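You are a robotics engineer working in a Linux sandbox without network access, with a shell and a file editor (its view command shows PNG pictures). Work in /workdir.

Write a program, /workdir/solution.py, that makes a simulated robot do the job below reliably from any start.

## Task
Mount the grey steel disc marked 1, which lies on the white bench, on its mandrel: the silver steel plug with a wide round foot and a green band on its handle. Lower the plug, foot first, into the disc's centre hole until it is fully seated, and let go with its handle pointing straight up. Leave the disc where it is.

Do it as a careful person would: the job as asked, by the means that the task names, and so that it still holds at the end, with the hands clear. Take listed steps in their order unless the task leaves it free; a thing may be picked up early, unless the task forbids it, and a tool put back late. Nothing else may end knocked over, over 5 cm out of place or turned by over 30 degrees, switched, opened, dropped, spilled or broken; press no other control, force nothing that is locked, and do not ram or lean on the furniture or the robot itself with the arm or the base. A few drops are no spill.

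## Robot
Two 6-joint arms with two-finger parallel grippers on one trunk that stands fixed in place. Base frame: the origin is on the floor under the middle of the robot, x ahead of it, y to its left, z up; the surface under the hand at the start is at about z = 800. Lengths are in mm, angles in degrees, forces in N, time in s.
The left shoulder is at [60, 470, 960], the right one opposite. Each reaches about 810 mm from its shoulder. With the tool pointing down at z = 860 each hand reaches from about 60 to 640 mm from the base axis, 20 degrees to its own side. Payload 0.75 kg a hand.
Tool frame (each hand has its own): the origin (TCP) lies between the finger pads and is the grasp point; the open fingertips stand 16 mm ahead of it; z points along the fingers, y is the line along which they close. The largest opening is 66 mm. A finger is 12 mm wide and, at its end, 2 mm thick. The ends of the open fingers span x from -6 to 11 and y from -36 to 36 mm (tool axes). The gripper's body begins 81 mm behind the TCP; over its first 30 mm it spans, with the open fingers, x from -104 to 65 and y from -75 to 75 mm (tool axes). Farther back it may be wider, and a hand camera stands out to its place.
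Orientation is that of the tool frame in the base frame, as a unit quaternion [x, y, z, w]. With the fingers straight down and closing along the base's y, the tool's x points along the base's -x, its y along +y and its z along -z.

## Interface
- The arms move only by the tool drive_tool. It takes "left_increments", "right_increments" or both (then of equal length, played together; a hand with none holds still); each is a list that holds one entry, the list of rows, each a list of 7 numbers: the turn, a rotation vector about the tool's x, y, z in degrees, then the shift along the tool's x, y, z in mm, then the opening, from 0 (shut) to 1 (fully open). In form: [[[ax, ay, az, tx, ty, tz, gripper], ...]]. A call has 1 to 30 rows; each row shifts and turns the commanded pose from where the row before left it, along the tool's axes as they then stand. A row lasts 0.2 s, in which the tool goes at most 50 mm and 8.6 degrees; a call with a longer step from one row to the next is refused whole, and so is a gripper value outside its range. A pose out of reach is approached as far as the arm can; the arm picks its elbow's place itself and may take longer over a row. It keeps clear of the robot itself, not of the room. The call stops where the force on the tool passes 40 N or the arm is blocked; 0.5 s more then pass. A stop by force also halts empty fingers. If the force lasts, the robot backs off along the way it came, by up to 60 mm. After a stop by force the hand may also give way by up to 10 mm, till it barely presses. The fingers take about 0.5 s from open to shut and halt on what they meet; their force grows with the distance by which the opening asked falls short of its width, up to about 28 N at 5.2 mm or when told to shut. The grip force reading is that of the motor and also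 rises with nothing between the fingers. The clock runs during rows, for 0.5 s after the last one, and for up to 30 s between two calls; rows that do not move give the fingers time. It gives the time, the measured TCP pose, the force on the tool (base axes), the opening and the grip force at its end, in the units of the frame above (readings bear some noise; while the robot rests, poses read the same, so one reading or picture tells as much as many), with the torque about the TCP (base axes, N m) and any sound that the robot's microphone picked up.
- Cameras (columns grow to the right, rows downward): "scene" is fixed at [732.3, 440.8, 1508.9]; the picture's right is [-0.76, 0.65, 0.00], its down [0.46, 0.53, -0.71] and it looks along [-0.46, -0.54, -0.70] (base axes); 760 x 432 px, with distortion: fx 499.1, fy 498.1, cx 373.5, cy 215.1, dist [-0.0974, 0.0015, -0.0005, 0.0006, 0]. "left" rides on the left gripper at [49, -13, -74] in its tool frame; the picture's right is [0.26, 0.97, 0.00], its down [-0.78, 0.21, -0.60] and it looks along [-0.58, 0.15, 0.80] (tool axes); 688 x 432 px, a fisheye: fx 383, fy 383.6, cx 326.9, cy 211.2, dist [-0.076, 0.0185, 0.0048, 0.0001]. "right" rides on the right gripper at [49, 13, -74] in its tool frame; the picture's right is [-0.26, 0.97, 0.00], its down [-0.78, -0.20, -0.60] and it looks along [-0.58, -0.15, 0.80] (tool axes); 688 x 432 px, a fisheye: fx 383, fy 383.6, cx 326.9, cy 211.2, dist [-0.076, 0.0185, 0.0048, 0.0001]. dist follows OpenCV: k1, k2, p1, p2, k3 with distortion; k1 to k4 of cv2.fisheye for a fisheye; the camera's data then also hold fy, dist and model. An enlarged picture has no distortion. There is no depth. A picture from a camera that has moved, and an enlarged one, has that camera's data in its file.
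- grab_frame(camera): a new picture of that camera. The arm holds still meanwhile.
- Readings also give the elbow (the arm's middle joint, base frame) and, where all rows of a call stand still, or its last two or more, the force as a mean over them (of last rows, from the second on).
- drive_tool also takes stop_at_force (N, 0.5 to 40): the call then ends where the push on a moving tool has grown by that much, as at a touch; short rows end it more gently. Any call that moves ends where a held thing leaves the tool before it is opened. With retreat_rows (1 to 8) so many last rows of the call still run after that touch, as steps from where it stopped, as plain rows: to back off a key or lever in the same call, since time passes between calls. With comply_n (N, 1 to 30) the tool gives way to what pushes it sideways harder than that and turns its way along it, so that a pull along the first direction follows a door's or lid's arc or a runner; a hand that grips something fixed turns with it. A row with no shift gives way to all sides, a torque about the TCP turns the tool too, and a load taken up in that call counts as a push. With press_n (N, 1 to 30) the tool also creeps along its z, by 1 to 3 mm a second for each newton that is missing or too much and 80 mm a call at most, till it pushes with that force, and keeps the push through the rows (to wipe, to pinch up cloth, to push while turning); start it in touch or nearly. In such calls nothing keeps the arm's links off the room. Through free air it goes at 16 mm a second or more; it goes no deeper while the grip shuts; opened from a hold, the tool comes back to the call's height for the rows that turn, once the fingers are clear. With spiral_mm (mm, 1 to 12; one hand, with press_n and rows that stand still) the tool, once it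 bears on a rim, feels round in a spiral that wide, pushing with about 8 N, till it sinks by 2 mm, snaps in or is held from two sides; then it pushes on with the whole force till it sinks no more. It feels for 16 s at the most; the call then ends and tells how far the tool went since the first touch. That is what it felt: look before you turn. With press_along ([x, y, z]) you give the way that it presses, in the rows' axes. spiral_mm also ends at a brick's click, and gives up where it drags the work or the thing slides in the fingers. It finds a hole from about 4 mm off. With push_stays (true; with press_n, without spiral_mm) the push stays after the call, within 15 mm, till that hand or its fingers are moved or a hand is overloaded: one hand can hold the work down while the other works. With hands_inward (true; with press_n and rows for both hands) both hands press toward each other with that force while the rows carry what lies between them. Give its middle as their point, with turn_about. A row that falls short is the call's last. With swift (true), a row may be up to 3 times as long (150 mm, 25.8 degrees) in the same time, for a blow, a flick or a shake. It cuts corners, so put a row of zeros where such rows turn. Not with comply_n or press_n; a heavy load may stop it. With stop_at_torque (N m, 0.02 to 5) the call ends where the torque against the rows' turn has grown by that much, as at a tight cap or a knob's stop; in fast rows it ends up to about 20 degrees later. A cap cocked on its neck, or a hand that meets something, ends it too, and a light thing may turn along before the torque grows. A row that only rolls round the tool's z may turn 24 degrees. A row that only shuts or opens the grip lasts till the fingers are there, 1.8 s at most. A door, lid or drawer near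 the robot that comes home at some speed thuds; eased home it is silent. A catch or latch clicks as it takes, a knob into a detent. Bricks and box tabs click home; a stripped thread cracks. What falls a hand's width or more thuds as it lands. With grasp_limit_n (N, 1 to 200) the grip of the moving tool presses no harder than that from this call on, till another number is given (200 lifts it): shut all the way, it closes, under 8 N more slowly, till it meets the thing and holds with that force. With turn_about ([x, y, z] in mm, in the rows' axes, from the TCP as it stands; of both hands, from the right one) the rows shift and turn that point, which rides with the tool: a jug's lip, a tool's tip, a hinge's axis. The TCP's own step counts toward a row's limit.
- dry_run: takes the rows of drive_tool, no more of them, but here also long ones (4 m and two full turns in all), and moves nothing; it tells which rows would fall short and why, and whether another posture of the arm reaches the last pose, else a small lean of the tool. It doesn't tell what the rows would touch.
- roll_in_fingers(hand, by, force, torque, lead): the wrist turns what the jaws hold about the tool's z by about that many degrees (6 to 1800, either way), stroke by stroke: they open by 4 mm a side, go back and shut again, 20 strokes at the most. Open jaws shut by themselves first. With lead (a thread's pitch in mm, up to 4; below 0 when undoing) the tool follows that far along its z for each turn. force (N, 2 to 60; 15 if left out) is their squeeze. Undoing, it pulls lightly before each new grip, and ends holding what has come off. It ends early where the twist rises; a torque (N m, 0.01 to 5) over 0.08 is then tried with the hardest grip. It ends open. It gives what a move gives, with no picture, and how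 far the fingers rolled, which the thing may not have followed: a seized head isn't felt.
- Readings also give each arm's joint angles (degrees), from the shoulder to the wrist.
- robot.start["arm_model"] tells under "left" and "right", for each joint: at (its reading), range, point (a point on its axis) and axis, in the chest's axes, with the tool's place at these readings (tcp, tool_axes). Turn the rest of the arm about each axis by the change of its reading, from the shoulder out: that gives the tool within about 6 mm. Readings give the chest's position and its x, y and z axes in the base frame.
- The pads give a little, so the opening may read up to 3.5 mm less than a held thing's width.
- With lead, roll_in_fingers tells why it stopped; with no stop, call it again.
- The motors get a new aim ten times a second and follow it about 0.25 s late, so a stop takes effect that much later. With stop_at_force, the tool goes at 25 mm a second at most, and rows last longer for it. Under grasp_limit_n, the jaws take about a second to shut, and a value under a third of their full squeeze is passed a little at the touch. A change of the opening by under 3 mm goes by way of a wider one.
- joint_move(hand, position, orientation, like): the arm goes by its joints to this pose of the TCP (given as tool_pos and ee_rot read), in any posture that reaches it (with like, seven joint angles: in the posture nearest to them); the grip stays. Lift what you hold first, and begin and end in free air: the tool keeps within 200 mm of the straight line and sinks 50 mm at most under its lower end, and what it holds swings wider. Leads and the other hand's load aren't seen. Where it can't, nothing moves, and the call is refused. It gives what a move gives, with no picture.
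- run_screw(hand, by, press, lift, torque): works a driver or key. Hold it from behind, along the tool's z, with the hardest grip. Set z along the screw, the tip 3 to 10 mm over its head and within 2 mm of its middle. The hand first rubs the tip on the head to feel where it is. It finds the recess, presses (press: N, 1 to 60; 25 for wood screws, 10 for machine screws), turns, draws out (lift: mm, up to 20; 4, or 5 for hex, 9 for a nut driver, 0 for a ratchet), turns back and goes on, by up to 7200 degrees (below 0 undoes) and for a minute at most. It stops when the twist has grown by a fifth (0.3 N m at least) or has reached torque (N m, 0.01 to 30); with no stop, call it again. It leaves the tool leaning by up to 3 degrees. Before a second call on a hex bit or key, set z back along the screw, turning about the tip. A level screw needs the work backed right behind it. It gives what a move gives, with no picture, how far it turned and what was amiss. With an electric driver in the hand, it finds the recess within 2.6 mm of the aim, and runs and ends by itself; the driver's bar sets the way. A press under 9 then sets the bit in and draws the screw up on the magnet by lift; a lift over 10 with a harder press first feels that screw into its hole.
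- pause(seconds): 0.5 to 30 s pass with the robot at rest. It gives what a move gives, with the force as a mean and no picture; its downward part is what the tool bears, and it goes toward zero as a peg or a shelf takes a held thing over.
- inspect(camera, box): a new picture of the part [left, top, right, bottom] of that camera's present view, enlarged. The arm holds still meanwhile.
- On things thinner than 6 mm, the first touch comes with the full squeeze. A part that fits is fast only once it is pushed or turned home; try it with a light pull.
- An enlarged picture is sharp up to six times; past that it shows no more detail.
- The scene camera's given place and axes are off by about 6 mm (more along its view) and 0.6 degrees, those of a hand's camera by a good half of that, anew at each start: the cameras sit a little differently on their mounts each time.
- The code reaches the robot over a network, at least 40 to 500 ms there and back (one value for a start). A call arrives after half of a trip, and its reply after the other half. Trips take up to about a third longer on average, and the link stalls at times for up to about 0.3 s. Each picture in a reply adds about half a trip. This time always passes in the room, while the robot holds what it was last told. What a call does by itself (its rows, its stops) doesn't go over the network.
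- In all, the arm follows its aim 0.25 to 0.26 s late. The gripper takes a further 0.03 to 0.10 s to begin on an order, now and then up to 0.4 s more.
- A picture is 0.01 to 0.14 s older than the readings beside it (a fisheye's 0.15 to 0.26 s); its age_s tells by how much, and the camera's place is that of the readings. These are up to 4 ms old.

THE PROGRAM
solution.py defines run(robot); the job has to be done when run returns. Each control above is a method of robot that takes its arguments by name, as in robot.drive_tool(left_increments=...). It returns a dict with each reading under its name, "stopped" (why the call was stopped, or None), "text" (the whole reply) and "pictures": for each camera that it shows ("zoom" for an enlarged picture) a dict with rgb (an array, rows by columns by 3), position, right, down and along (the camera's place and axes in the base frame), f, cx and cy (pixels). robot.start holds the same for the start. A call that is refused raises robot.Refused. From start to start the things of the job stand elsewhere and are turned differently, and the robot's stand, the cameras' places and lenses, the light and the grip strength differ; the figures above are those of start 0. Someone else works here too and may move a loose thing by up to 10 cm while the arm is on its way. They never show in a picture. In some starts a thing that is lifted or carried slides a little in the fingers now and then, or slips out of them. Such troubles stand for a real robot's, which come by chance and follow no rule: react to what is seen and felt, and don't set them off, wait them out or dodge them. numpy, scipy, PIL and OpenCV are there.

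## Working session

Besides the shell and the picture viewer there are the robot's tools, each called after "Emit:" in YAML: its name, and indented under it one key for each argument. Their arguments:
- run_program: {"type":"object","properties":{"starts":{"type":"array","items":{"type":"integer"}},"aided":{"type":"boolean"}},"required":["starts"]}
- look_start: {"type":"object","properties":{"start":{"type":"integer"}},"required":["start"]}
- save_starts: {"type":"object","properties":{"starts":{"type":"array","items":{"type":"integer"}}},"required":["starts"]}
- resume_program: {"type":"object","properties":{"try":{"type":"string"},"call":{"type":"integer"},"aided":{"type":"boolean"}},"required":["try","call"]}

Start 0 reads:
t: 0.0
left_tool_pos: [273.6, 96.5, 1066.3]
left_ee_rot: [0.001, 1.0, 0.005, -0.004]
left_ft_force: [-0.6, -0.1, -0.2]
left_wrist_torque: [-0.03, -0.01, 0.0]
left_width: 66.1
left_finger_force: 0.1
left_joint angles: [60.2, 14.8, 0.0, 69.3, 0.1, 96.6, 60.0]
left_elbow: [128.6, 356.0, 1235.5]
right_tool_pos: [263.4, -123.0, 1122.2]
right_ee_rot: [0.0, 1.0, -0.004, -0.003]
right_ft_force: [0.5, -1.0, 0.6]
right_wrist_torque: [-0.02, 0.04, -0.02]
right_width: 66.0
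right_finger_force: 0.1
right_joint angles: [59.6, 10.8, 0.0, 64.1, 0.1, 105.7, 59.6]
right_elbow: [119.6, -370.4, 1245.2]
chest position: [0.0, -0.1, 960.1]
chest axes: [[1.0, -0.0002, 0.0], [0.0002, 1.0, 0.0], [0.0, 0.0, 1.0]]
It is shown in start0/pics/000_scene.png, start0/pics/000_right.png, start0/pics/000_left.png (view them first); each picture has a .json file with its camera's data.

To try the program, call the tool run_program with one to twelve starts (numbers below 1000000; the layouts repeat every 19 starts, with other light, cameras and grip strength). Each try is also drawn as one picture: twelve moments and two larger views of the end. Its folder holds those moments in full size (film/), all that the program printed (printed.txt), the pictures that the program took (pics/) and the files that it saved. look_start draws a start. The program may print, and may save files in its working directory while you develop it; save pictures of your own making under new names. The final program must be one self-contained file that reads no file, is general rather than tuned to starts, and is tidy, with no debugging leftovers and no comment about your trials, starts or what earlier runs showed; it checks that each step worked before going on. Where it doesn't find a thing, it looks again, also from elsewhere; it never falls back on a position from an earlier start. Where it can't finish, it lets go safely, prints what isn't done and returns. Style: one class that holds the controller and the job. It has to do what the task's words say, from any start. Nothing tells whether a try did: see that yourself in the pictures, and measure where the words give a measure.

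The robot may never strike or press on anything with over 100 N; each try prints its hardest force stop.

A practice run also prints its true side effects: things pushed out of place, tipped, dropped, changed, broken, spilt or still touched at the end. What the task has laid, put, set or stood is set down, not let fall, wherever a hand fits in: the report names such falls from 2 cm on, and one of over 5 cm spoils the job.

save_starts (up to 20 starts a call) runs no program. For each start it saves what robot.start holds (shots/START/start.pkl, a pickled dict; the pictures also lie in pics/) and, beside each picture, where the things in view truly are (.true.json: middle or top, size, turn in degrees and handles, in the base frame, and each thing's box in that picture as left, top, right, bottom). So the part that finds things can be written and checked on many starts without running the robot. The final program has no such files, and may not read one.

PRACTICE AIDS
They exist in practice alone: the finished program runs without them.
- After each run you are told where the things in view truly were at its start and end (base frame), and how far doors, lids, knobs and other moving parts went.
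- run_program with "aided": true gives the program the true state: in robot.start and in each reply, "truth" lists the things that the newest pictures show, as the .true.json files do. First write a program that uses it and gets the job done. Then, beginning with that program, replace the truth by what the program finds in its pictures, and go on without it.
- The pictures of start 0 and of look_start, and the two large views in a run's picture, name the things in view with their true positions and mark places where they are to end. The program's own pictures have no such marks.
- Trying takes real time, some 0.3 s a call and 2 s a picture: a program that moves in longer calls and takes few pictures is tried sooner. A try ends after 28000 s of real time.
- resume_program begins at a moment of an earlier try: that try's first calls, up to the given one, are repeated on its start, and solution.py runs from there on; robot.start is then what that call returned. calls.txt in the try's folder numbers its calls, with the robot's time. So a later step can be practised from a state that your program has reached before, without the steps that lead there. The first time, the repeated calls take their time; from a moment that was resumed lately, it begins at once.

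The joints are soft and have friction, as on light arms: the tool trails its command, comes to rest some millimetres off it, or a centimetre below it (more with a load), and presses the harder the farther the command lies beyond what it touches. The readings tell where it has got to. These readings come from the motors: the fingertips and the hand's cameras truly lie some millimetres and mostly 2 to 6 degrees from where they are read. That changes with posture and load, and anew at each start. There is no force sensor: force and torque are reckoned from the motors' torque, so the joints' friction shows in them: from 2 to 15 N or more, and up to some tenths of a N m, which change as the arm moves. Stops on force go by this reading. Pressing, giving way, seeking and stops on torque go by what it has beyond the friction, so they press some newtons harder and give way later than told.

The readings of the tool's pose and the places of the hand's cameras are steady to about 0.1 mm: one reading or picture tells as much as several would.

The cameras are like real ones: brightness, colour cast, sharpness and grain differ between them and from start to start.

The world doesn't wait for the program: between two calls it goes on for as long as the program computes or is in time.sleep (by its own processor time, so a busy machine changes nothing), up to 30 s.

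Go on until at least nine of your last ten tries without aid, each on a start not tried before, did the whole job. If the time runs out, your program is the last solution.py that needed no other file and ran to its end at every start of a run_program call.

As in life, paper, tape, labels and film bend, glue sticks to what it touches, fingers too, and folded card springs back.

```bash
cd /workdir; ls -laR . | head -50; for f in start0/pics/*.json; do echo $f; cat $f; echo; done; nproc; python3 -c "import cv2, scipy, numpy; print(cv2.__version__, scipy.__version__, numpy.__version__)"
```

```text
.:
total 16
drwxr-xr-x  4 agent agent 4096 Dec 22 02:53 .
drwxr-xr-x 22 root  root  4096 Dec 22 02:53 ..
drwxr-xr-x  2 agent agent 4096 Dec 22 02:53 pics
drwxr-xr-x  3 agent agent 4096 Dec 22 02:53 start0

./pics:
total 8
drwxr-xr-x 2 agent agent 4096 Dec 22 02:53 .
drwxr-xr-x 4 agent agent 4096 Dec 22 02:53 ..

./start0:
total 12
drwxr-xr-x 3 agent agent 4096 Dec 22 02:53 .
drwxr-xr-x 4 agent agent 4096 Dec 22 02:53 ..
drwxr-xr-x 2 agent agent 4096 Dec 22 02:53 pics

./start0/pics:
total 1116
drwxr-xr-x 2 agent agent   4096 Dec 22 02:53 .
drwxr-xr-x 3 agent agent   4096 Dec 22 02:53 ..
-rw-r--r-- 1 agent agent    270 Jan  1  1970 000_left.json
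-rw-r--r-- 1 agent agent 352743 Jan  1  1970 000_left.png
-rw-r--r-- 1 agent agent    274 Jan  1  1970 000_right.json
-rw-r--r-- 1 agent agent 359520 Jan  1  1970 000_right.png
-rw-r--r-- 1 agent agent    273 Jan  1  1970 000_scene.json
-rw-r--r-- 1 agent agent 403801 Jan  1  1970 000_scene.png
start0/pics/000_left.json
{"position": [225.5, 82.5, 1139.2], "right": [-0.2557, 0.9667, 0.0114], "down": [0.7795, 0.1991, 0.5938], "along": [0.5718, 0.1607, -0.8045], "f": 383.0, "cx": 326.9, "cy": 211.2, "fy": 383.6, "dist": [-0.076, 0.0185, 0.0048, 0.0001], "model": "fisheye", "age_s": 0.173}
start0/pics/000_right.json
{"position": [215.5, -109.7, 1196.1], "right": [0.2532, 0.9674, -0.0087], "down": [0.7796, -0.1988, 0.5941], "along": [0.5728, -0.1573, -0.8044], "f": 383.0, "cx": 326.9, "cy": 211.2, "fy": 383.6, "dist": [-0.076, 0.0185, 0.0048, 0.0001], "model": "fisheye", "age_s": 0.199}
start0/pics/000_scene.json
{"position": [732.3, 440.8, 1508.9], "right": [-0.7576, 0.6527, 0.0], "down": [0.459, 0.5328, -0.7109], "along": [-0.464, -0.5386, -0.7032], "f": 499.1, "cx": 373.5, "cy": 215.1, "fy": 498.1, "dist": [-0.0974, 0.0015, -0.0005, 0.0006, 0], "model": "radial", "age_s": 0.035}
2
4.12.0 1.16.1 2.3.5
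```

View /workdir/start0/pics/000_scene.png

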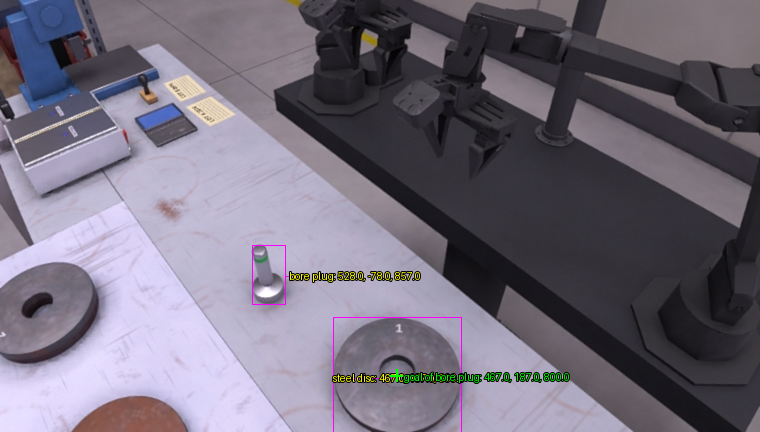

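View /workdir/start0/pics/000_left.png

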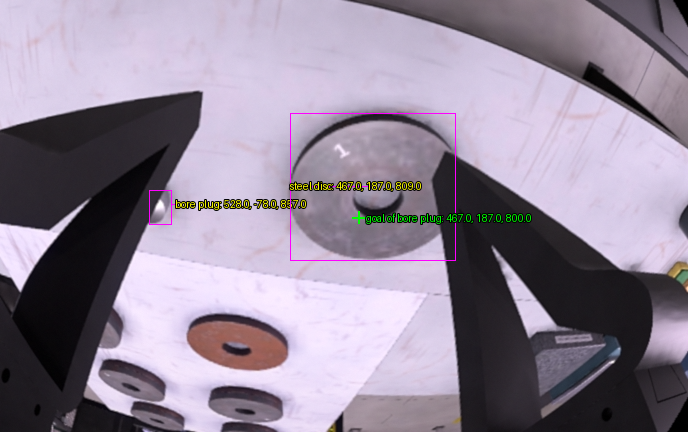

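View /workdir/start0/pics/000_right.png

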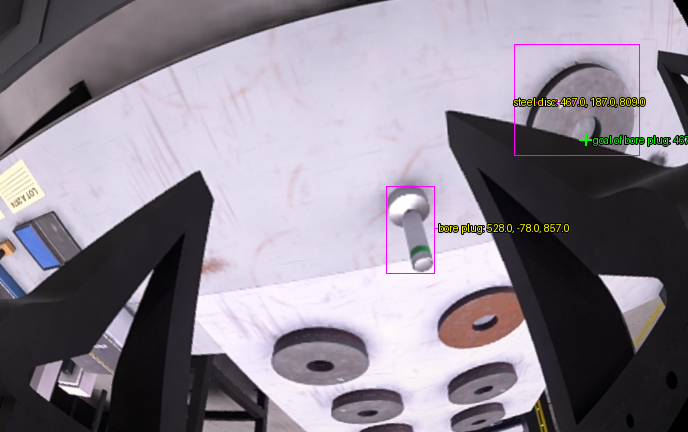

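Emit:
save_starts:
  starts: [0,1,2,3,4,5,6,7,8,9,10,11,12,13,14,15,16,17,18]

```text
shots/0: start.pkl, pics/000_scene.true.json, pics/000_right.true.json, pics/000_left.true.json
shots/1: start.pkl, pics/000_scene.true.json, pics/000_right.true.json, pics/000_left.true.json
shots/2: start.pkl, pics/000_scene.true.json, pics/000_right.true.json, pics/000_left.true.json
shots/3: start.pkl, pics/000_scene.true.json, pics/000_right.true.json, pics/000_left.true.json
shots/4: start.pkl, pics/000_scene.true.json, pics/000_right.true.json, pics/000_left.true.json
shots/5: start.pkl, pics/000_scene.true.json, pics/000_right.true.json, pics/000_left.true.json
shots/6: start.pkl, pics/000_scene.true.json, pics/000_right.true.json, pics/000_left.true.json
shots/7: start.pkl, pics/000_scene.true.json, pics/000_right.true.json, pics/000_left.true.json
shots/8: start.pkl, pics/000_scene.true.json, pics/000_right.true.json, pics/000_left.true.json
shots/9: start.pkl, pics/000_scene.true.json, pics/000_right.true.json, pics/000_left.true.json
shots/10: start.pkl, pics/000_scene.true.json, pics/000_right.true.json, pics/000_left.true.json
shots/11: start.pkl, pics/000_scene.true.json, pics/000_right.true.json, pics/000_left.true.json
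shots/12: start.pkl, pics/000_scene.true.json, pics/000_right.true.json, pics/000_left.true.json
shots/13: start.pkl, pics/000_scene.true.json, pics/000_right.true.json, pics/000_left.true.json
shots/14: start.pkl, pics/000_scene.true.json, pics/000_right.true.json, pics/000_left.true.json
shots/15: start.pkl, pics/000_scene.true.json, pics/000_right.true.json, pics/000_left.true.json
shots/16: start.pkl, pics/000_scene.true.json, pics/000_right.true.json, pics/000_left.true.json
shots/17: start.pkl, pics/000_scene.true.json, pics/000_right.true.json, pics/000_left.true.json
shots/18: start.pkl, pics/000_scene.true.json, pics/000_right.true.json, pics/000_left.true.json
```

```bash
cd /workdir; ls shots/0 shots/0/pics; cat shots/0/pics/*.true.json; python3 -c "
import pickle
s=pickle.load(open('shots/0/start.pkl','rb'))
for k,v in s.items():
    if k=='pictures':
        for c,p in v.items(): print(c,{a:(b if a!='rgb' else b.shape) for a,b in p.items()})
    else: print(k,repr(v))
"
```

```text
shots/0:
pics
start.pkl

shots/0/pics:
000_left.json
000_left.png
000_left.true.json
000_right.json
000_right.png
000_right.true.json
000_scene.json
000_scene.png
000_scene.true.json
{"time_s": 0.0, "things": [{"name": "bore plug", "centre": [528.0, -78.0, 857.0], "size": [54.0, 54.0, 115.0], "yaw": -118.0, "tilt": 0, "foot_top_z": [800.0, 915.0], "box": [149, 190, 171, 224]}, {"name": "bore of disc one", "top": [467.0, 187.0, 800.0], "size": [54.0, 54.0], "yaw": 102.0}, {"name": "steel disc", "centre": [467.0, 187.0, 809.0], "size": [193.0, 193.0, 18.0], "yaw": 135.0, "tilt": 0, "foot_top_z": [800.0, 818.0], "box": [290, 113, 455, 260]}]}{"time_s": 0.0, "things": [{"name": "bore plug", "centre": [528.0, -78.0, 857.0], "size": [54.0, 54.0, 115.0], "yaw": -118.0, "tilt": 0, "foot_top_z":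 [800.0, 915.0], "box": [386, 186, 434, 273]}, {"name": "bore of disc one", "top": [467.0, 187.0, 800.0], "size": [54.0, 54.0], "yaw": 102.0}, {"name": "steel disc", "centre": [467.0, 187.0, 809.0], "size": [193.0, 193.0, 18.0], "yaw": 135.0, "tilt": 0, "foot_top_z": [800.0, 818.0], "box": [514, 44, 639, 155]}]}{"time_s": 0.0, "things": [{"name": "bore plug", "centre": [528.0, -78.0, 857.0], "size": [54.0, 54.0, 115.0], "yaw": -118.0, "tilt": 0, "foot_top_z": [800.0, 915.0], "box": [252, 245, 285, 304]}, {"name": "bore of disc one", "top": [467.0, 187.0, 800.0], "size": [54.0, 54.0], "yaw": 102.0}, {"name": "steel disc", "centre": [467.0, 187.0, 809.0], "size": [193.0, 193.0, 18.0], "yaw": 135.0, "tilt": 0, "foot_top_z": [800.0, 818.0], "box": [333, 317, 461, 437]}]}stopped None
text 't: 0.0\nleft_tool_pos: [273.6, 96.5, 1066.3]\nleft_ee_rot: [0.001, 1.0, 0.005, -0.004]\nleft_ft_force: [-0.6, -0.1, -0.2]\nleft_wrist_torque: [-0.03, -0.01, 0.0]\nleft_width: 66.1\nleft_finger_force: 0.1\nleft_joint angles: [60.2, 14.8, 0.0, 69.3, 0.1, 96.6, 60.0]\nleft_elbow: [128.6, 356.0, 1235.5]\nright_tool_pos: [263.4, -123.0, 1122.2]\nright_ee_rot: [0.0, 1.0, -0.004, -0.003]\nright_ft_force: [0.5, -1.0, 0.6]\nright_wrist_torque: [-0.02, 0.04, -0.02]\nright_width: 66.0\nright_finger_force: 0.1\nright_joint angles: [59.6, 10.8, 0.0, 64.1, 0.1, 105.7, 59.6]\nright_elbow: [119.6, -370.4, 1245.2]\nchest position: [0.0, -0.1, 960.1]\nchest axes: [[1.0, -0.0002, 0.0], [0.0002, 1.0, 0.0], [0.0, 0.0, 1.0]]'
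t 0.0
left_tool_pos [273.6, 96.5, 1066.3]
left_ee_rot [0.001, 1.0, 0.005, -0.004]
left_ft_force [-0.6, -0.1, -0.2]
left_wrist_torque [-0.03, -0.01, 0.0]
left_width 66.1
left_finger_force 0.1
left_joint angles [60.2, 14.8, 0.0, 69.3, 0.1, 96.6, 60.0]
left_elbow [128.6, 356.0, 1235.5]
right_tool_pos [263.4, -123.0, 1122.2]
right_ee_rot [0.0, 1.0, -0.004, -0.003]
right_ft_force [0.5, -1.0, 0.6]
right_wrist_torque [-0.02, 0.04, -0.02]
right_width 66.0
right_finger_force 0.1
right_joint angles [59.6, 10.8, 0.0, 64.1, 0.1, 105.7, 59.6]
right_elbow [119.6, -370.4, 1245.2]
chest position [0.0, -0.1, 960.1]
chest axes [[1.0, -0.0002, 0.0], [0.0002, 1.0, 0.0], [0.0, 0.0, 1.0]]
scene {'position': array([ 732.3,  440.8, 1508.9]), 'right': array([-0.7576,  0.6527,  0.    ]), 'down': array([ 0.459 ,  0.5328, -0.7109]), 'along': array([-0.464 , -0.5386, -0.7032]), 'f': 499.1, 'cx': 373.5, 'cy': 215.1, 'fy': 498.1, 'dist': array([-0.0974,  0.0015, -0.0005,  0.0006,  0.    ]), 'model': 'radial', 'age_s': 0.035, 'rgb': (432, 760, 3)}
right {'position': array([ 215.5, -109.7, 1196.1]), 'right': array([ 0.2532,  0.9674, -0.0087]), 'down': array([ 0.7796, -0.1988,  0.5941]), 'along': array([ 0.5728, -0.1573, -0.8044]), 'f': 383.0, 'cx': 326.9, 'cy': 211.2, 'fy': 383.6, 'dist': array([-0.076 ,  0.0185,  0.0048,  0.0001]), 'model': 'fisheye', 'age_s': 0.199, 'rgb': (432, 688, 3)}
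left {'position': array([ 225.5,   82.5, 1139.2]), 'right': array([-0.2557,  0.9667,  0.0114]), 'down': array([0.7795, 0.1991, 0.5938]), 'along': array([ 0.5718,  0.1607, -0.8045]), 'f': 383.0, 'cx': 326.9, 'cy': 211.2, 'fy': 383.6, 'dist': array([-0.076 ,  0.0185,  0.0048,  0.0001]), 'model': 'fisheye', 'age_s': 0.173, 'rgb': (432, 688, 3)}
arm_model {'left': {'at': [60.21, 14.77, 0.0, 69.28, 0.07, 96.65, 60.04], 'range': [[-175.0, 175.0], [-104.0, 70.0], [0.0, 0.0], [2.0, 178.0], [-175.0, 175.0], [-105.0, 126.0], [-175.0, 175.0]], 'point': [[60.0, 470.0, -48.1], [60.0, 470.0, 0.0], [60.0, 470.0, 0.0], [126.6, 353.7, 274.9], [225.5, 181.0, 295.6], [274.9, 94.7, 306.0], [274.1, 95.8, 201.3]], 'axis': [[0.0, 0.0, -1.0], [0.8678, 0.4969, 0.0], [0.0, 0.0, 0.0], [0.8678, 0.4969, 0.0], [-0.4942, 0.8631, -0.1037], [0.8679, 0.4968, -0.0012], [0.0071, -0.0099, 0.9999]], 'slides': [False, False, False, False, False, False, False], 'tcp': [273.5, 96.7, 106.3], 'tool_axes': [[-1.0, 0.0021, 0.0063], [0.0022, 0.9999, 0.0099], [-0.0063, 0.0099, -0.9999]]}, 'right': {'at': [59.62, 10.76, 0.0, 64.11, 0.09, 105.7, 59.55], 'range': [[-175.0, 175.0], [-104.0, 70.0], [0.0, 0.0], [2.0, 178.0], [-175.0, 175.0], [-105.0, 126.0], [-175.0, 175.0]], 'point': [[60.0, -470.0, -48.0], [60.0, -470.0, 0.0], [60.0, -470.0, 0.0], [117.9, -371.2, 283.6], [215.5, -204.7, 335.8], [264.4, -121.4, 362.0], [263.7, -122.2, 257.2]], 'axis': [[0.0, 0.0, 1.0], [-0.8627, 0.5057, 0.0], [0.0, 0.0, 0.0], [-0.8627, 0.5057, 0.0], [0.4882, 0.8327, 0.2611], [-0.8629, 0.5054, 0.0014], [-0.0062, -0.0078, -1.0]], 'slides': [False, False, False, False, False, False, False], 'tcp': [263.2, -123.0, 162.2], 'tool_axes': [[-1.0, -0.0007, 0.0054], [-0.0008, 1.0, -0.0078], [-0.0054, -0.0078, -1.0]]}}
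```

```bash
cd /workdir; cat > /tmp/a.py <<'E'
import pickle,json,numpy as np,cv2
ims={c:[] for c in ('scene','left','right')}
for i in range(19):
    s=pickle.load(open(f'shots/{i}/start.pkl','rb'))
    th={}
    for c in ims:
        for t in json.load(open(f'shots/{i}/pics/000_{c}.true.json'))['things']:
            th.setdefault(t['name'],t)
        im=s['pictures'][c]['rgb'].copy()
        cv2.putText(im,str(i),(10,30),0,1,(255,255,0),2)
        ims[c].append(im)
    print(i,[(n,t.get('centre',t.get('top')),t['size'],t.get('tilt')) for n,t in th.items()])
    print('    ',s['left_tool_pos'],s['right_tool_pos'],s['chest position'],s['pictures']['scene']['position'], s['arm_model']['left']['point'][1])
for c in ims:
    L=ims[c]+[np.zeros_like(ims[c][0])]*5
    for k in range(4):
        g=np.vstack([np.hstack(L[k*6+r*2:k*6+r*2+2]) for r in range(3)])
        cv2.imwrite(f'/tmp/m_{c}_{k}.png',g[...,::-1])
E
python3 /tmp/a.py
```

```text
0 [('bore plug', [528.0, -78.0, 857.0], [54.0, 54.0, 115.0], 0), ('bore of disc one', [467.0, 187.0, 800.0], [54.0, 54.0], None), ('steel disc', [467.0, 187.0, 809.0], [193.0, 193.0, 18.0], 0)]
     [273.6, 96.5, 1066.3] [263.4, -123.0, 1122.2] [0.0, -0.1, 960.1] [ 732.3  440.8 1508.9] [60.0, 470.0, 0.0]
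1 [('bore plug', [407.0, 35.0, 857.0], [54.0, 54.0, 115.0], 0), ('bore of disc one', [452.0, 293.0, 800.0], [54.0, 54.0], None), ('steel disc', [452.0, 293.0, 809.0], [193.0, 193.0, 18.0], 0)]
     [349.1, 231.0, 1087.8] [289.8, -16.3, 1065.0] [-0.1, -0.1, 960.1] [ 641.6  495.4 1571.1] [60.0, 470.0, 0.0]
2 [('bore plug', [387.0, 9.0, 857.0], [54.0, 54.0, 115.0], 0), ('bore of disc one', [558.0, 245.0, 800.0], [54.0, 54.0], None), ('steel disc', [558.0, 245.0, 809.0], [193.0, 193.0, 18.0], 0)]
     [309.2, 173.2, 1066.2] [284.0, -60.9, 1093.9] [0.1, 0.1, 960.0] [ 769.   502.3 1525.7] [60.0, 470.0, 0.0]
3 [('bore plug', [452.0, -60.0, 857.0], [54.0, 54.0, 115.0], 0), ('bore of disc one', [423.0, 244.0, 800.0], [54.0, 54.0], None), ('steel disc', [423.0, 244.0, 809.0], [193.0, 193.0, 18.0], 0)]
     [379.9, 241.5, 1066.5] [268.8, -108.6, 1065.9] [-0.0, 0.1, 959.9] [ 427.2 -327.9 1605.7] [60.0, 470.0, 0.0]
4 [('bore plug', [445.0, -142.0, 857.0], [54.0, 54.0, 115.0], 0), ('bore of disc one', [521.0, 309.0, 800.0], [54.0, 54.0], None), ('steel disc', [521.0, 309.0, 809.0], [193.0, 193.0, 18.0], 0)]
     [268.3, 111.3, 1065.5] [317.1, -158.7, 1066.5] [-0.1, -0.1, 960.2] [ 867.2  170.9 1622. ] [60.0, 470.0, 0.0]Traceback (most recent call last):
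  File "/tmp/a.py", line 12, in <module>
    print(i,[(n,t.get('centre',t.get('top')),t['size'],t.get('tilt')) for n,t in th.items()])
                                             ~^^^^^^^^
KeyError: 'size'
```

View /tmp/m_scene_0.png

```text
The path /tmp/m_scene_0.png does not exist. Please provide a valid path.
```

View /tmp/m_scene_1.png

```text
The path /tmp/m_scene_1.png does not exist. Please provide a valid path.
```

View /tmp/m_scene_2.png

```text
The path /tmp/m_scene_2.png does not exist. Please provide a valid path.
```

```bash
cd /workdir; sed -i "s/t\['size'\]/t.get('size')/" /tmp/a.py; python3 /tmp/a.py
```

```text
0 [('bore plug', [528.0, -78.0, 857.0], [54.0, 54.0, 115.0], 0), ('bore of disc one', [467.0, 187.0, 800.0], [54.0, 54.0], None), ('steel disc', [467.0, 187.0, 809.0], [193.0, 193.0, 18.0], 0)]
     [273.6, 96.5, 1066.3] [263.4, -123.0, 1122.2] [0.0, -0.1, 960.1] [ 732.3  440.8 1508.9] [60.0, 470.0, 0.0]
1 [('bore plug', [407.0, 35.0, 857.0], [54.0, 54.0, 115.0], 0), ('bore of disc one', [452.0, 293.0, 800.0], [54.0, 54.0], None), ('steel disc', [452.0, 293.0, 809.0], [193.0, 193.0, 18.0], 0)]
     [349.1, 231.0, 1087.8] [289.8, -16.3, 1065.0] [-0.1, -0.1, 960.1] [ 641.6  495.4 1571.1] [60.0, 470.0, 0.0]
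2 [('bore plug', [387.0, 9.0, 857.0], [54.0, 54.0, 115.0], 0), ('bore of disc one', [558.0, 245.0, 800.0], [54.0, 54.0], None), ('steel disc', [558.0, 245.0, 809.0], [193.0, 193.0, 18.0], 0)]
     [309.2, 173.2, 1066.2] [284.0, -60.9, 1093.9] [0.1, 0.1, 960.0] [ 769.   502.3 1525.7] [60.0, 470.0, 0.0]
3 [('bore plug', [452.0, -60.0, 857.0], [54.0, 54.0, 115.0], 0), ('bore of disc one', [423.0, 244.0, 800.0], [54.0, 54.0], None), ('steel disc', [423.0, 244.0, 809.0], [193.0, 193.0, 18.0], 0)]
     [379.9, 241.5, 1066.5] [268.8, -108.6, 1065.9] [-0.0, 0.1, 959.9] [ 427.2 -327.9 1605.7] [60.0, 470.0, 0.0]
4 [('bore plug', [445.0, -142.0, 857.0], [54.0, 54.0, 115.0], 0), ('bore of disc one', [521.0, 309.0, 800.0], [54.0, 54.0], None), ('steel disc', [521.0, 309.0, 809.0], [193.0, 193.0, 18.0], 0)]
     [268.3, 111.3, 1065.5] [317.1, -158.7, 1066.5] [-0.1, -0.1, 960.2] [ 867.2  170.9 1622. ] [60.0, 470.0, 0.0]
5 [('bore plug', [595.0, -98.0, 857.0], [54.0, 54.0, 115.0], 0), ('bore of disc one', [461.0, 95.0, 800.0], [54.0, 54.0], None), ('lot card', [380.0, -680.0, 800.0], None, None), ('steel disc', [461.0, 95.0, 809.0], [193.0, 193.0, 18.0], 0), ('rubber stamp', [480.0, -850.0, 837.0], [60.0, 30.0, 75.0], 0), ('ink pad', [500.0, -690.0, 808.0], [110.0, 144.0, 16.0], 0), ('demagnetiser switch', [610.0, -661.0, 839.0], None, None), ('demagnetiser start key', [609.0, -814.0, 840.0], None, None), ('lot letter wheel', [554.0, -1050.0, 926.0], None, None), ('press ram', [582.0, -1050.0, 956.0], None, None)]
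     [278.6, 80.3, 1065.2] [311.7, -734.3, 1074.9] [-0.1, 0.2, 960.0] [ 308.6  403.6 1588.7] [60.0, 470.0, 0.0]
6 [('bore plug', [581.0, 5.0, 857.0], [54.0, 54.0, 115.0], 0), ('bore of disc one', [394.0, 197.0, 800.0], [54.0, 54.0], None), ('steel disc', [394.0, 197.0, 809.0], [193.0, 193.0, 18.0], 0)]
     [303.8, 183.5, 1125.0] [273.1, -97.1, 1065.5] [0.1, -0.0, 960.1] [ 813.5  463.2 1451.2] [60.0, 470.0, 0.0]
7 [('bore plug', [577.0, -106.0, 857.0], [54.0, 54.0, 115.0], 0), ('bore of disc one', [395.0, 137.0, 800.0], [54.0, 54.0], None), ('steel disc', [395.0, 137.0, 809.0], [193.0, 193.0, 18.0], 0), ('lot card', [330.0, -680.0, 800.0], None, None), ('rubber stamp', [430.0, -850.0, 837.0], [60.0, 30.0, 75.0], 0), ('ink pad', [450.0, -690.0, 808.0], [110.0, 144.0, 16.0], 0), ('demagnetiser switch', [559.0, -661.0, 839.0], None, None), ('demagnetiser start key', [559.0, -814.0, 840.0], None, None), ('lot letter wheel', [503.0, -1050.0, 926.0], None, None), ('press ram', [532.0, -1050.0, 956.0], None, None), ('demagnetiser', [675.0, -746.0, 845.0], [242.0, 220.0, 90.0], 0)]
     [321.3, 148.8, 1066.5] [316.1, -731.2, 1100.3] [-0.4, 0.0, 960.1] [ 964.8 -522.  1698.5] [60.0, 470.0, 0.0]
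8 [('bore plug', [411.0, -5.0, 857.0], [54.0, 54.0, 115.0], 0), ('bore of disc one', [422.0, 164.0, 800.0], [54.0, 54.0], None), ('steel disc', [422.0, 164.0, 809.0], [193.0, 193.0, 18.0], 0)]
     [307.7, 174.4, 1066.7] [284.7, -55.4, 1065.2] [-0.1, 0.1, 960.1] [ 722.1  164.9 1569. ] [60.0, 470.0, 0.0]
9 [('bore plug', [501.0, -97.0, 857.0], [54.0, 54.0, 115.0], 0), ('bore of disc one', [529.0, 136.0, 800.0], [54.0, 54.0], None), ('steel disc', [529.0, 136.0, 809.0], [193.0, 193.0, 18.0], 0)]
     [274.3, 95.5, 1066.0] [259.0, -130.5, 1116.4] [-0.2, 0.1, 960.0] [ 931.8   79.3 1489.6] [60.0, 470.0, 0.0]
10 [('bore plug', [479.0, -217.0, 857.0], [54.0, 54.0, 115.0], 0), ('bore of disc one', [509.0, 85.0, 800.0], [54.0, 54.0], None), ('steel disc', [509.0, 85.0, 809.0], [193.0, 193.0, 18.0], 0)]
     [284.6, 57.7, 1064.5] [293.9, -197.8, 1102.7] [0.1, 0.0, 960.2] [ 723.3  347.7 1509.5] [60.0, 470.0, 0.0]
11 [('bore plug', [560.0, -102.0, 857.0], [54.0, 54.0, 115.0], 0), ('bore of disc one', [497.0, 179.0, 800.0], [54.0, 54.0], None), ('rubber stamp', [430.0, -750.0, 837.0], [60.0, 30.0, 75.0], 0), ('lot card', [330.0, -740.0, 801.0], None, None), ('ink pad', [450.0, -590.0, 808.0], [110.0, 144.0, 16.0], 0), ('lot letter wheel', [503.0, -950.0, 926.0], None, None), ('press ram', [532.0, -950.0, 956.0], None, None), ('demagnetiser start key', [559.0, -714.0, 840.0], None, None), ('steel disc', [497.0, 179.0, 809.0], [193.0, 193.0, 18.0], 0), ('press lever', [533.0, -1008.0, 1189.0], None, None), ('demagnetiser', [675.0, -646.0, 845.0], [242.0, 220.0, 90.0], 0)]
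     [273.6, 97.1, 1065.6] [323.5, -722.9, 1080.9] [0.1, 0.0, 959.8] [1041.1  268.  1508.9] [60.0, 470.0, 0.0]
12 [('bore plug', [360.0, -47.0, 857.0], [54.0, 54.0, 115.0], 0), ('bore of disc one', [414.0, 180.0, 800.0], [54.0, 54.0], None), ('steel disc', [414.0, 180.0, 809.0], [193.0, 193.0, 18.0], 0)]
     [316.7, 159.3, 1066.0] [270.3, -105.2, 1065.8] [-0.1, 0.2, 960.0] [ 684.1 -402.9 1392.4] [60.0, 470.0, 0.0]
13 [('bore plug', [420.0, -52.0, 857.0], [54.0, 54.0, 115.0], 0), ('bore of disc one', [427.0, 159.0, 800.0], [54.0, 54.0], None), ('steel disc', [427.0, 159.0, 809.0], [193.0, 193.0, 18.0], 0)]
     [315.5, 161.2, 1110.1] [267.9, -112.9, 1066.3] [-0.0, 0.0, 959.9] [ 734.1  325.6 1503.1] [60.0, 470.0, 0.0]
14 [('bore plug', [517.0, -186.0, 857.0], [54.0, 54.0, 115.0], 0), ('bore of disc one', [442.0, 212.0, 800.0], [54.0, 54.0], None), ('lot card', [380.0, -790.0, 801.0], None, None), ('rubber stamp', [480.0, -800.0, 837.0], [60.0, 30.0, 75.0], 0), ('steel disc', [442.0, 212.0, 809.0], [193.0, 193.0, 18.0], 0), ('ink pad', [500.0, -640.0, 808.0], [110.0, 144.0, 16.0], 0), ('lot letter wheel', [554.0, -1000.0, 926.0], None, None), ('demagnetiser start key', [609.0, -764.0, 840.0], None, None), ('press ram', [582.0, -1000.0, 956.0], None, None), ('demagnetiser switch', [610.0, -611.0, 839.0], None, None)]
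     [280.2, 73.5, 1065.6] [299.1, -745.6, 1075.4] [-0.1, 0.1, 960.0] [1096.8   71.6 1589.3] [60.0, 470.0, 0.0]
15 [('bore plug', [581.0, 50.0, 857.0], [54.0, 54.0, 115.0], 0), ('bore of disc one', [465.0, 289.0, 800.0], [54.0, 54.0], None), ('lot card', [380.0, -630.0, 800.0], None, None), ('ink pad', [500.0, -640.0, 808.0], [110.0, 144.0, 16.0], 0), ('steel disc', [465.0, 289.0, 809.0], [193.0, 193.0, 18.0], 0), ('rubber stamp', [480.0, -800.0, 837.0], [60.0, 30.0, 75.0], 0), ('demagnetiser switch', [610.0, -611.0, 839.0], None, None), ('demagnetiser start key', [609.0, -764.0, 840.0], None, None), ('demagnetiser', [725.0, -696.0, 845.0], [242.0, 220.0, 90.0], 0), ('lot letter wheel', [554.0, -1000.0, 926.0], None, None), ('press ram', [582.0, -1000.0, 956.0], None, None)]
     [341.8, 286.3, 1066.5] [377.4, -649.2, 1053.0] [-0.1, -0.0, 960.0] [-227.6  389.  1479.4] [60.0, 470.0, 0.0]
16 [('bore plug', [530.0, -115.0, 857.0], [54.0, 54.0, 115.0], 0), ('bore of disc one', [523.0, 125.0, 800.0], [54.0, 54.0], None), ('steel disc', [523.0, 125.0, 809.0], [193.0, 193.0, 18.0], 0)]
     [275.6, 90.7, 1111.4] [358.6, -215.2, 1067.1] [-0.0, -0.0, 959.9] [ 675.1  484.7 1461.3] [60.0, 470.0, 0.0]
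17 [('bore plug', [486.0, -51.0, 857.0], [54.0, 54.0, 115.0], 0), ('bore of disc one', [382.0, 134.0, 800.0], [54.0, 54.0], None), ('lot card', [330.0, -680.0, 800.0], None, None), ('ink pad', [450.0, -690.0, 808.0], [110.0, 144.0, 16.0], 0), ('rubber stamp', [430.0, -850.0, 837.0], [60.0, 30.0, 75.0], 0), ('steel disc', [382.0, 134.0, 809.0], [193.0, 193.0, 18.0], 0), ('demagnetiser switch', [559.0, -661.0, 839.0], None, None), ('demagnetiser start key', [559.0, -814.0, 840.0], None, None), ('demagnetiser', [675.0, -746.0, 845.0], [242.0, 220.0, 90.0], 0), ('press ram', [532.0, -1050.0, 956.0], None, None)]
     [267.5, 111.4, 1090.7] [332.4, -711.4, 1051.2] [-0.1, -0.0, 960.1] [ 674.7 -798.8 1690. ] [60.0, 470.0, 0.0]
18 [('bore plug', [543.0, -42.0, 857.0], [54.0, 54.0, 115.0], 0), ('bore of disc one', [460.0, 173.0, 800.0], [54.0, 54.0], None), ('steel disc', [460.0, 173.0, 809.0], [193.0, 193.0, 18.0], 0)]
     [319.5, 153.0, 1066.0] [267.7, -110.7, 1113.6] [-0.0, 0.1, 959.9] [ 615.6  402.3 1586.5] [60.0, 470.0, 0.0]
```

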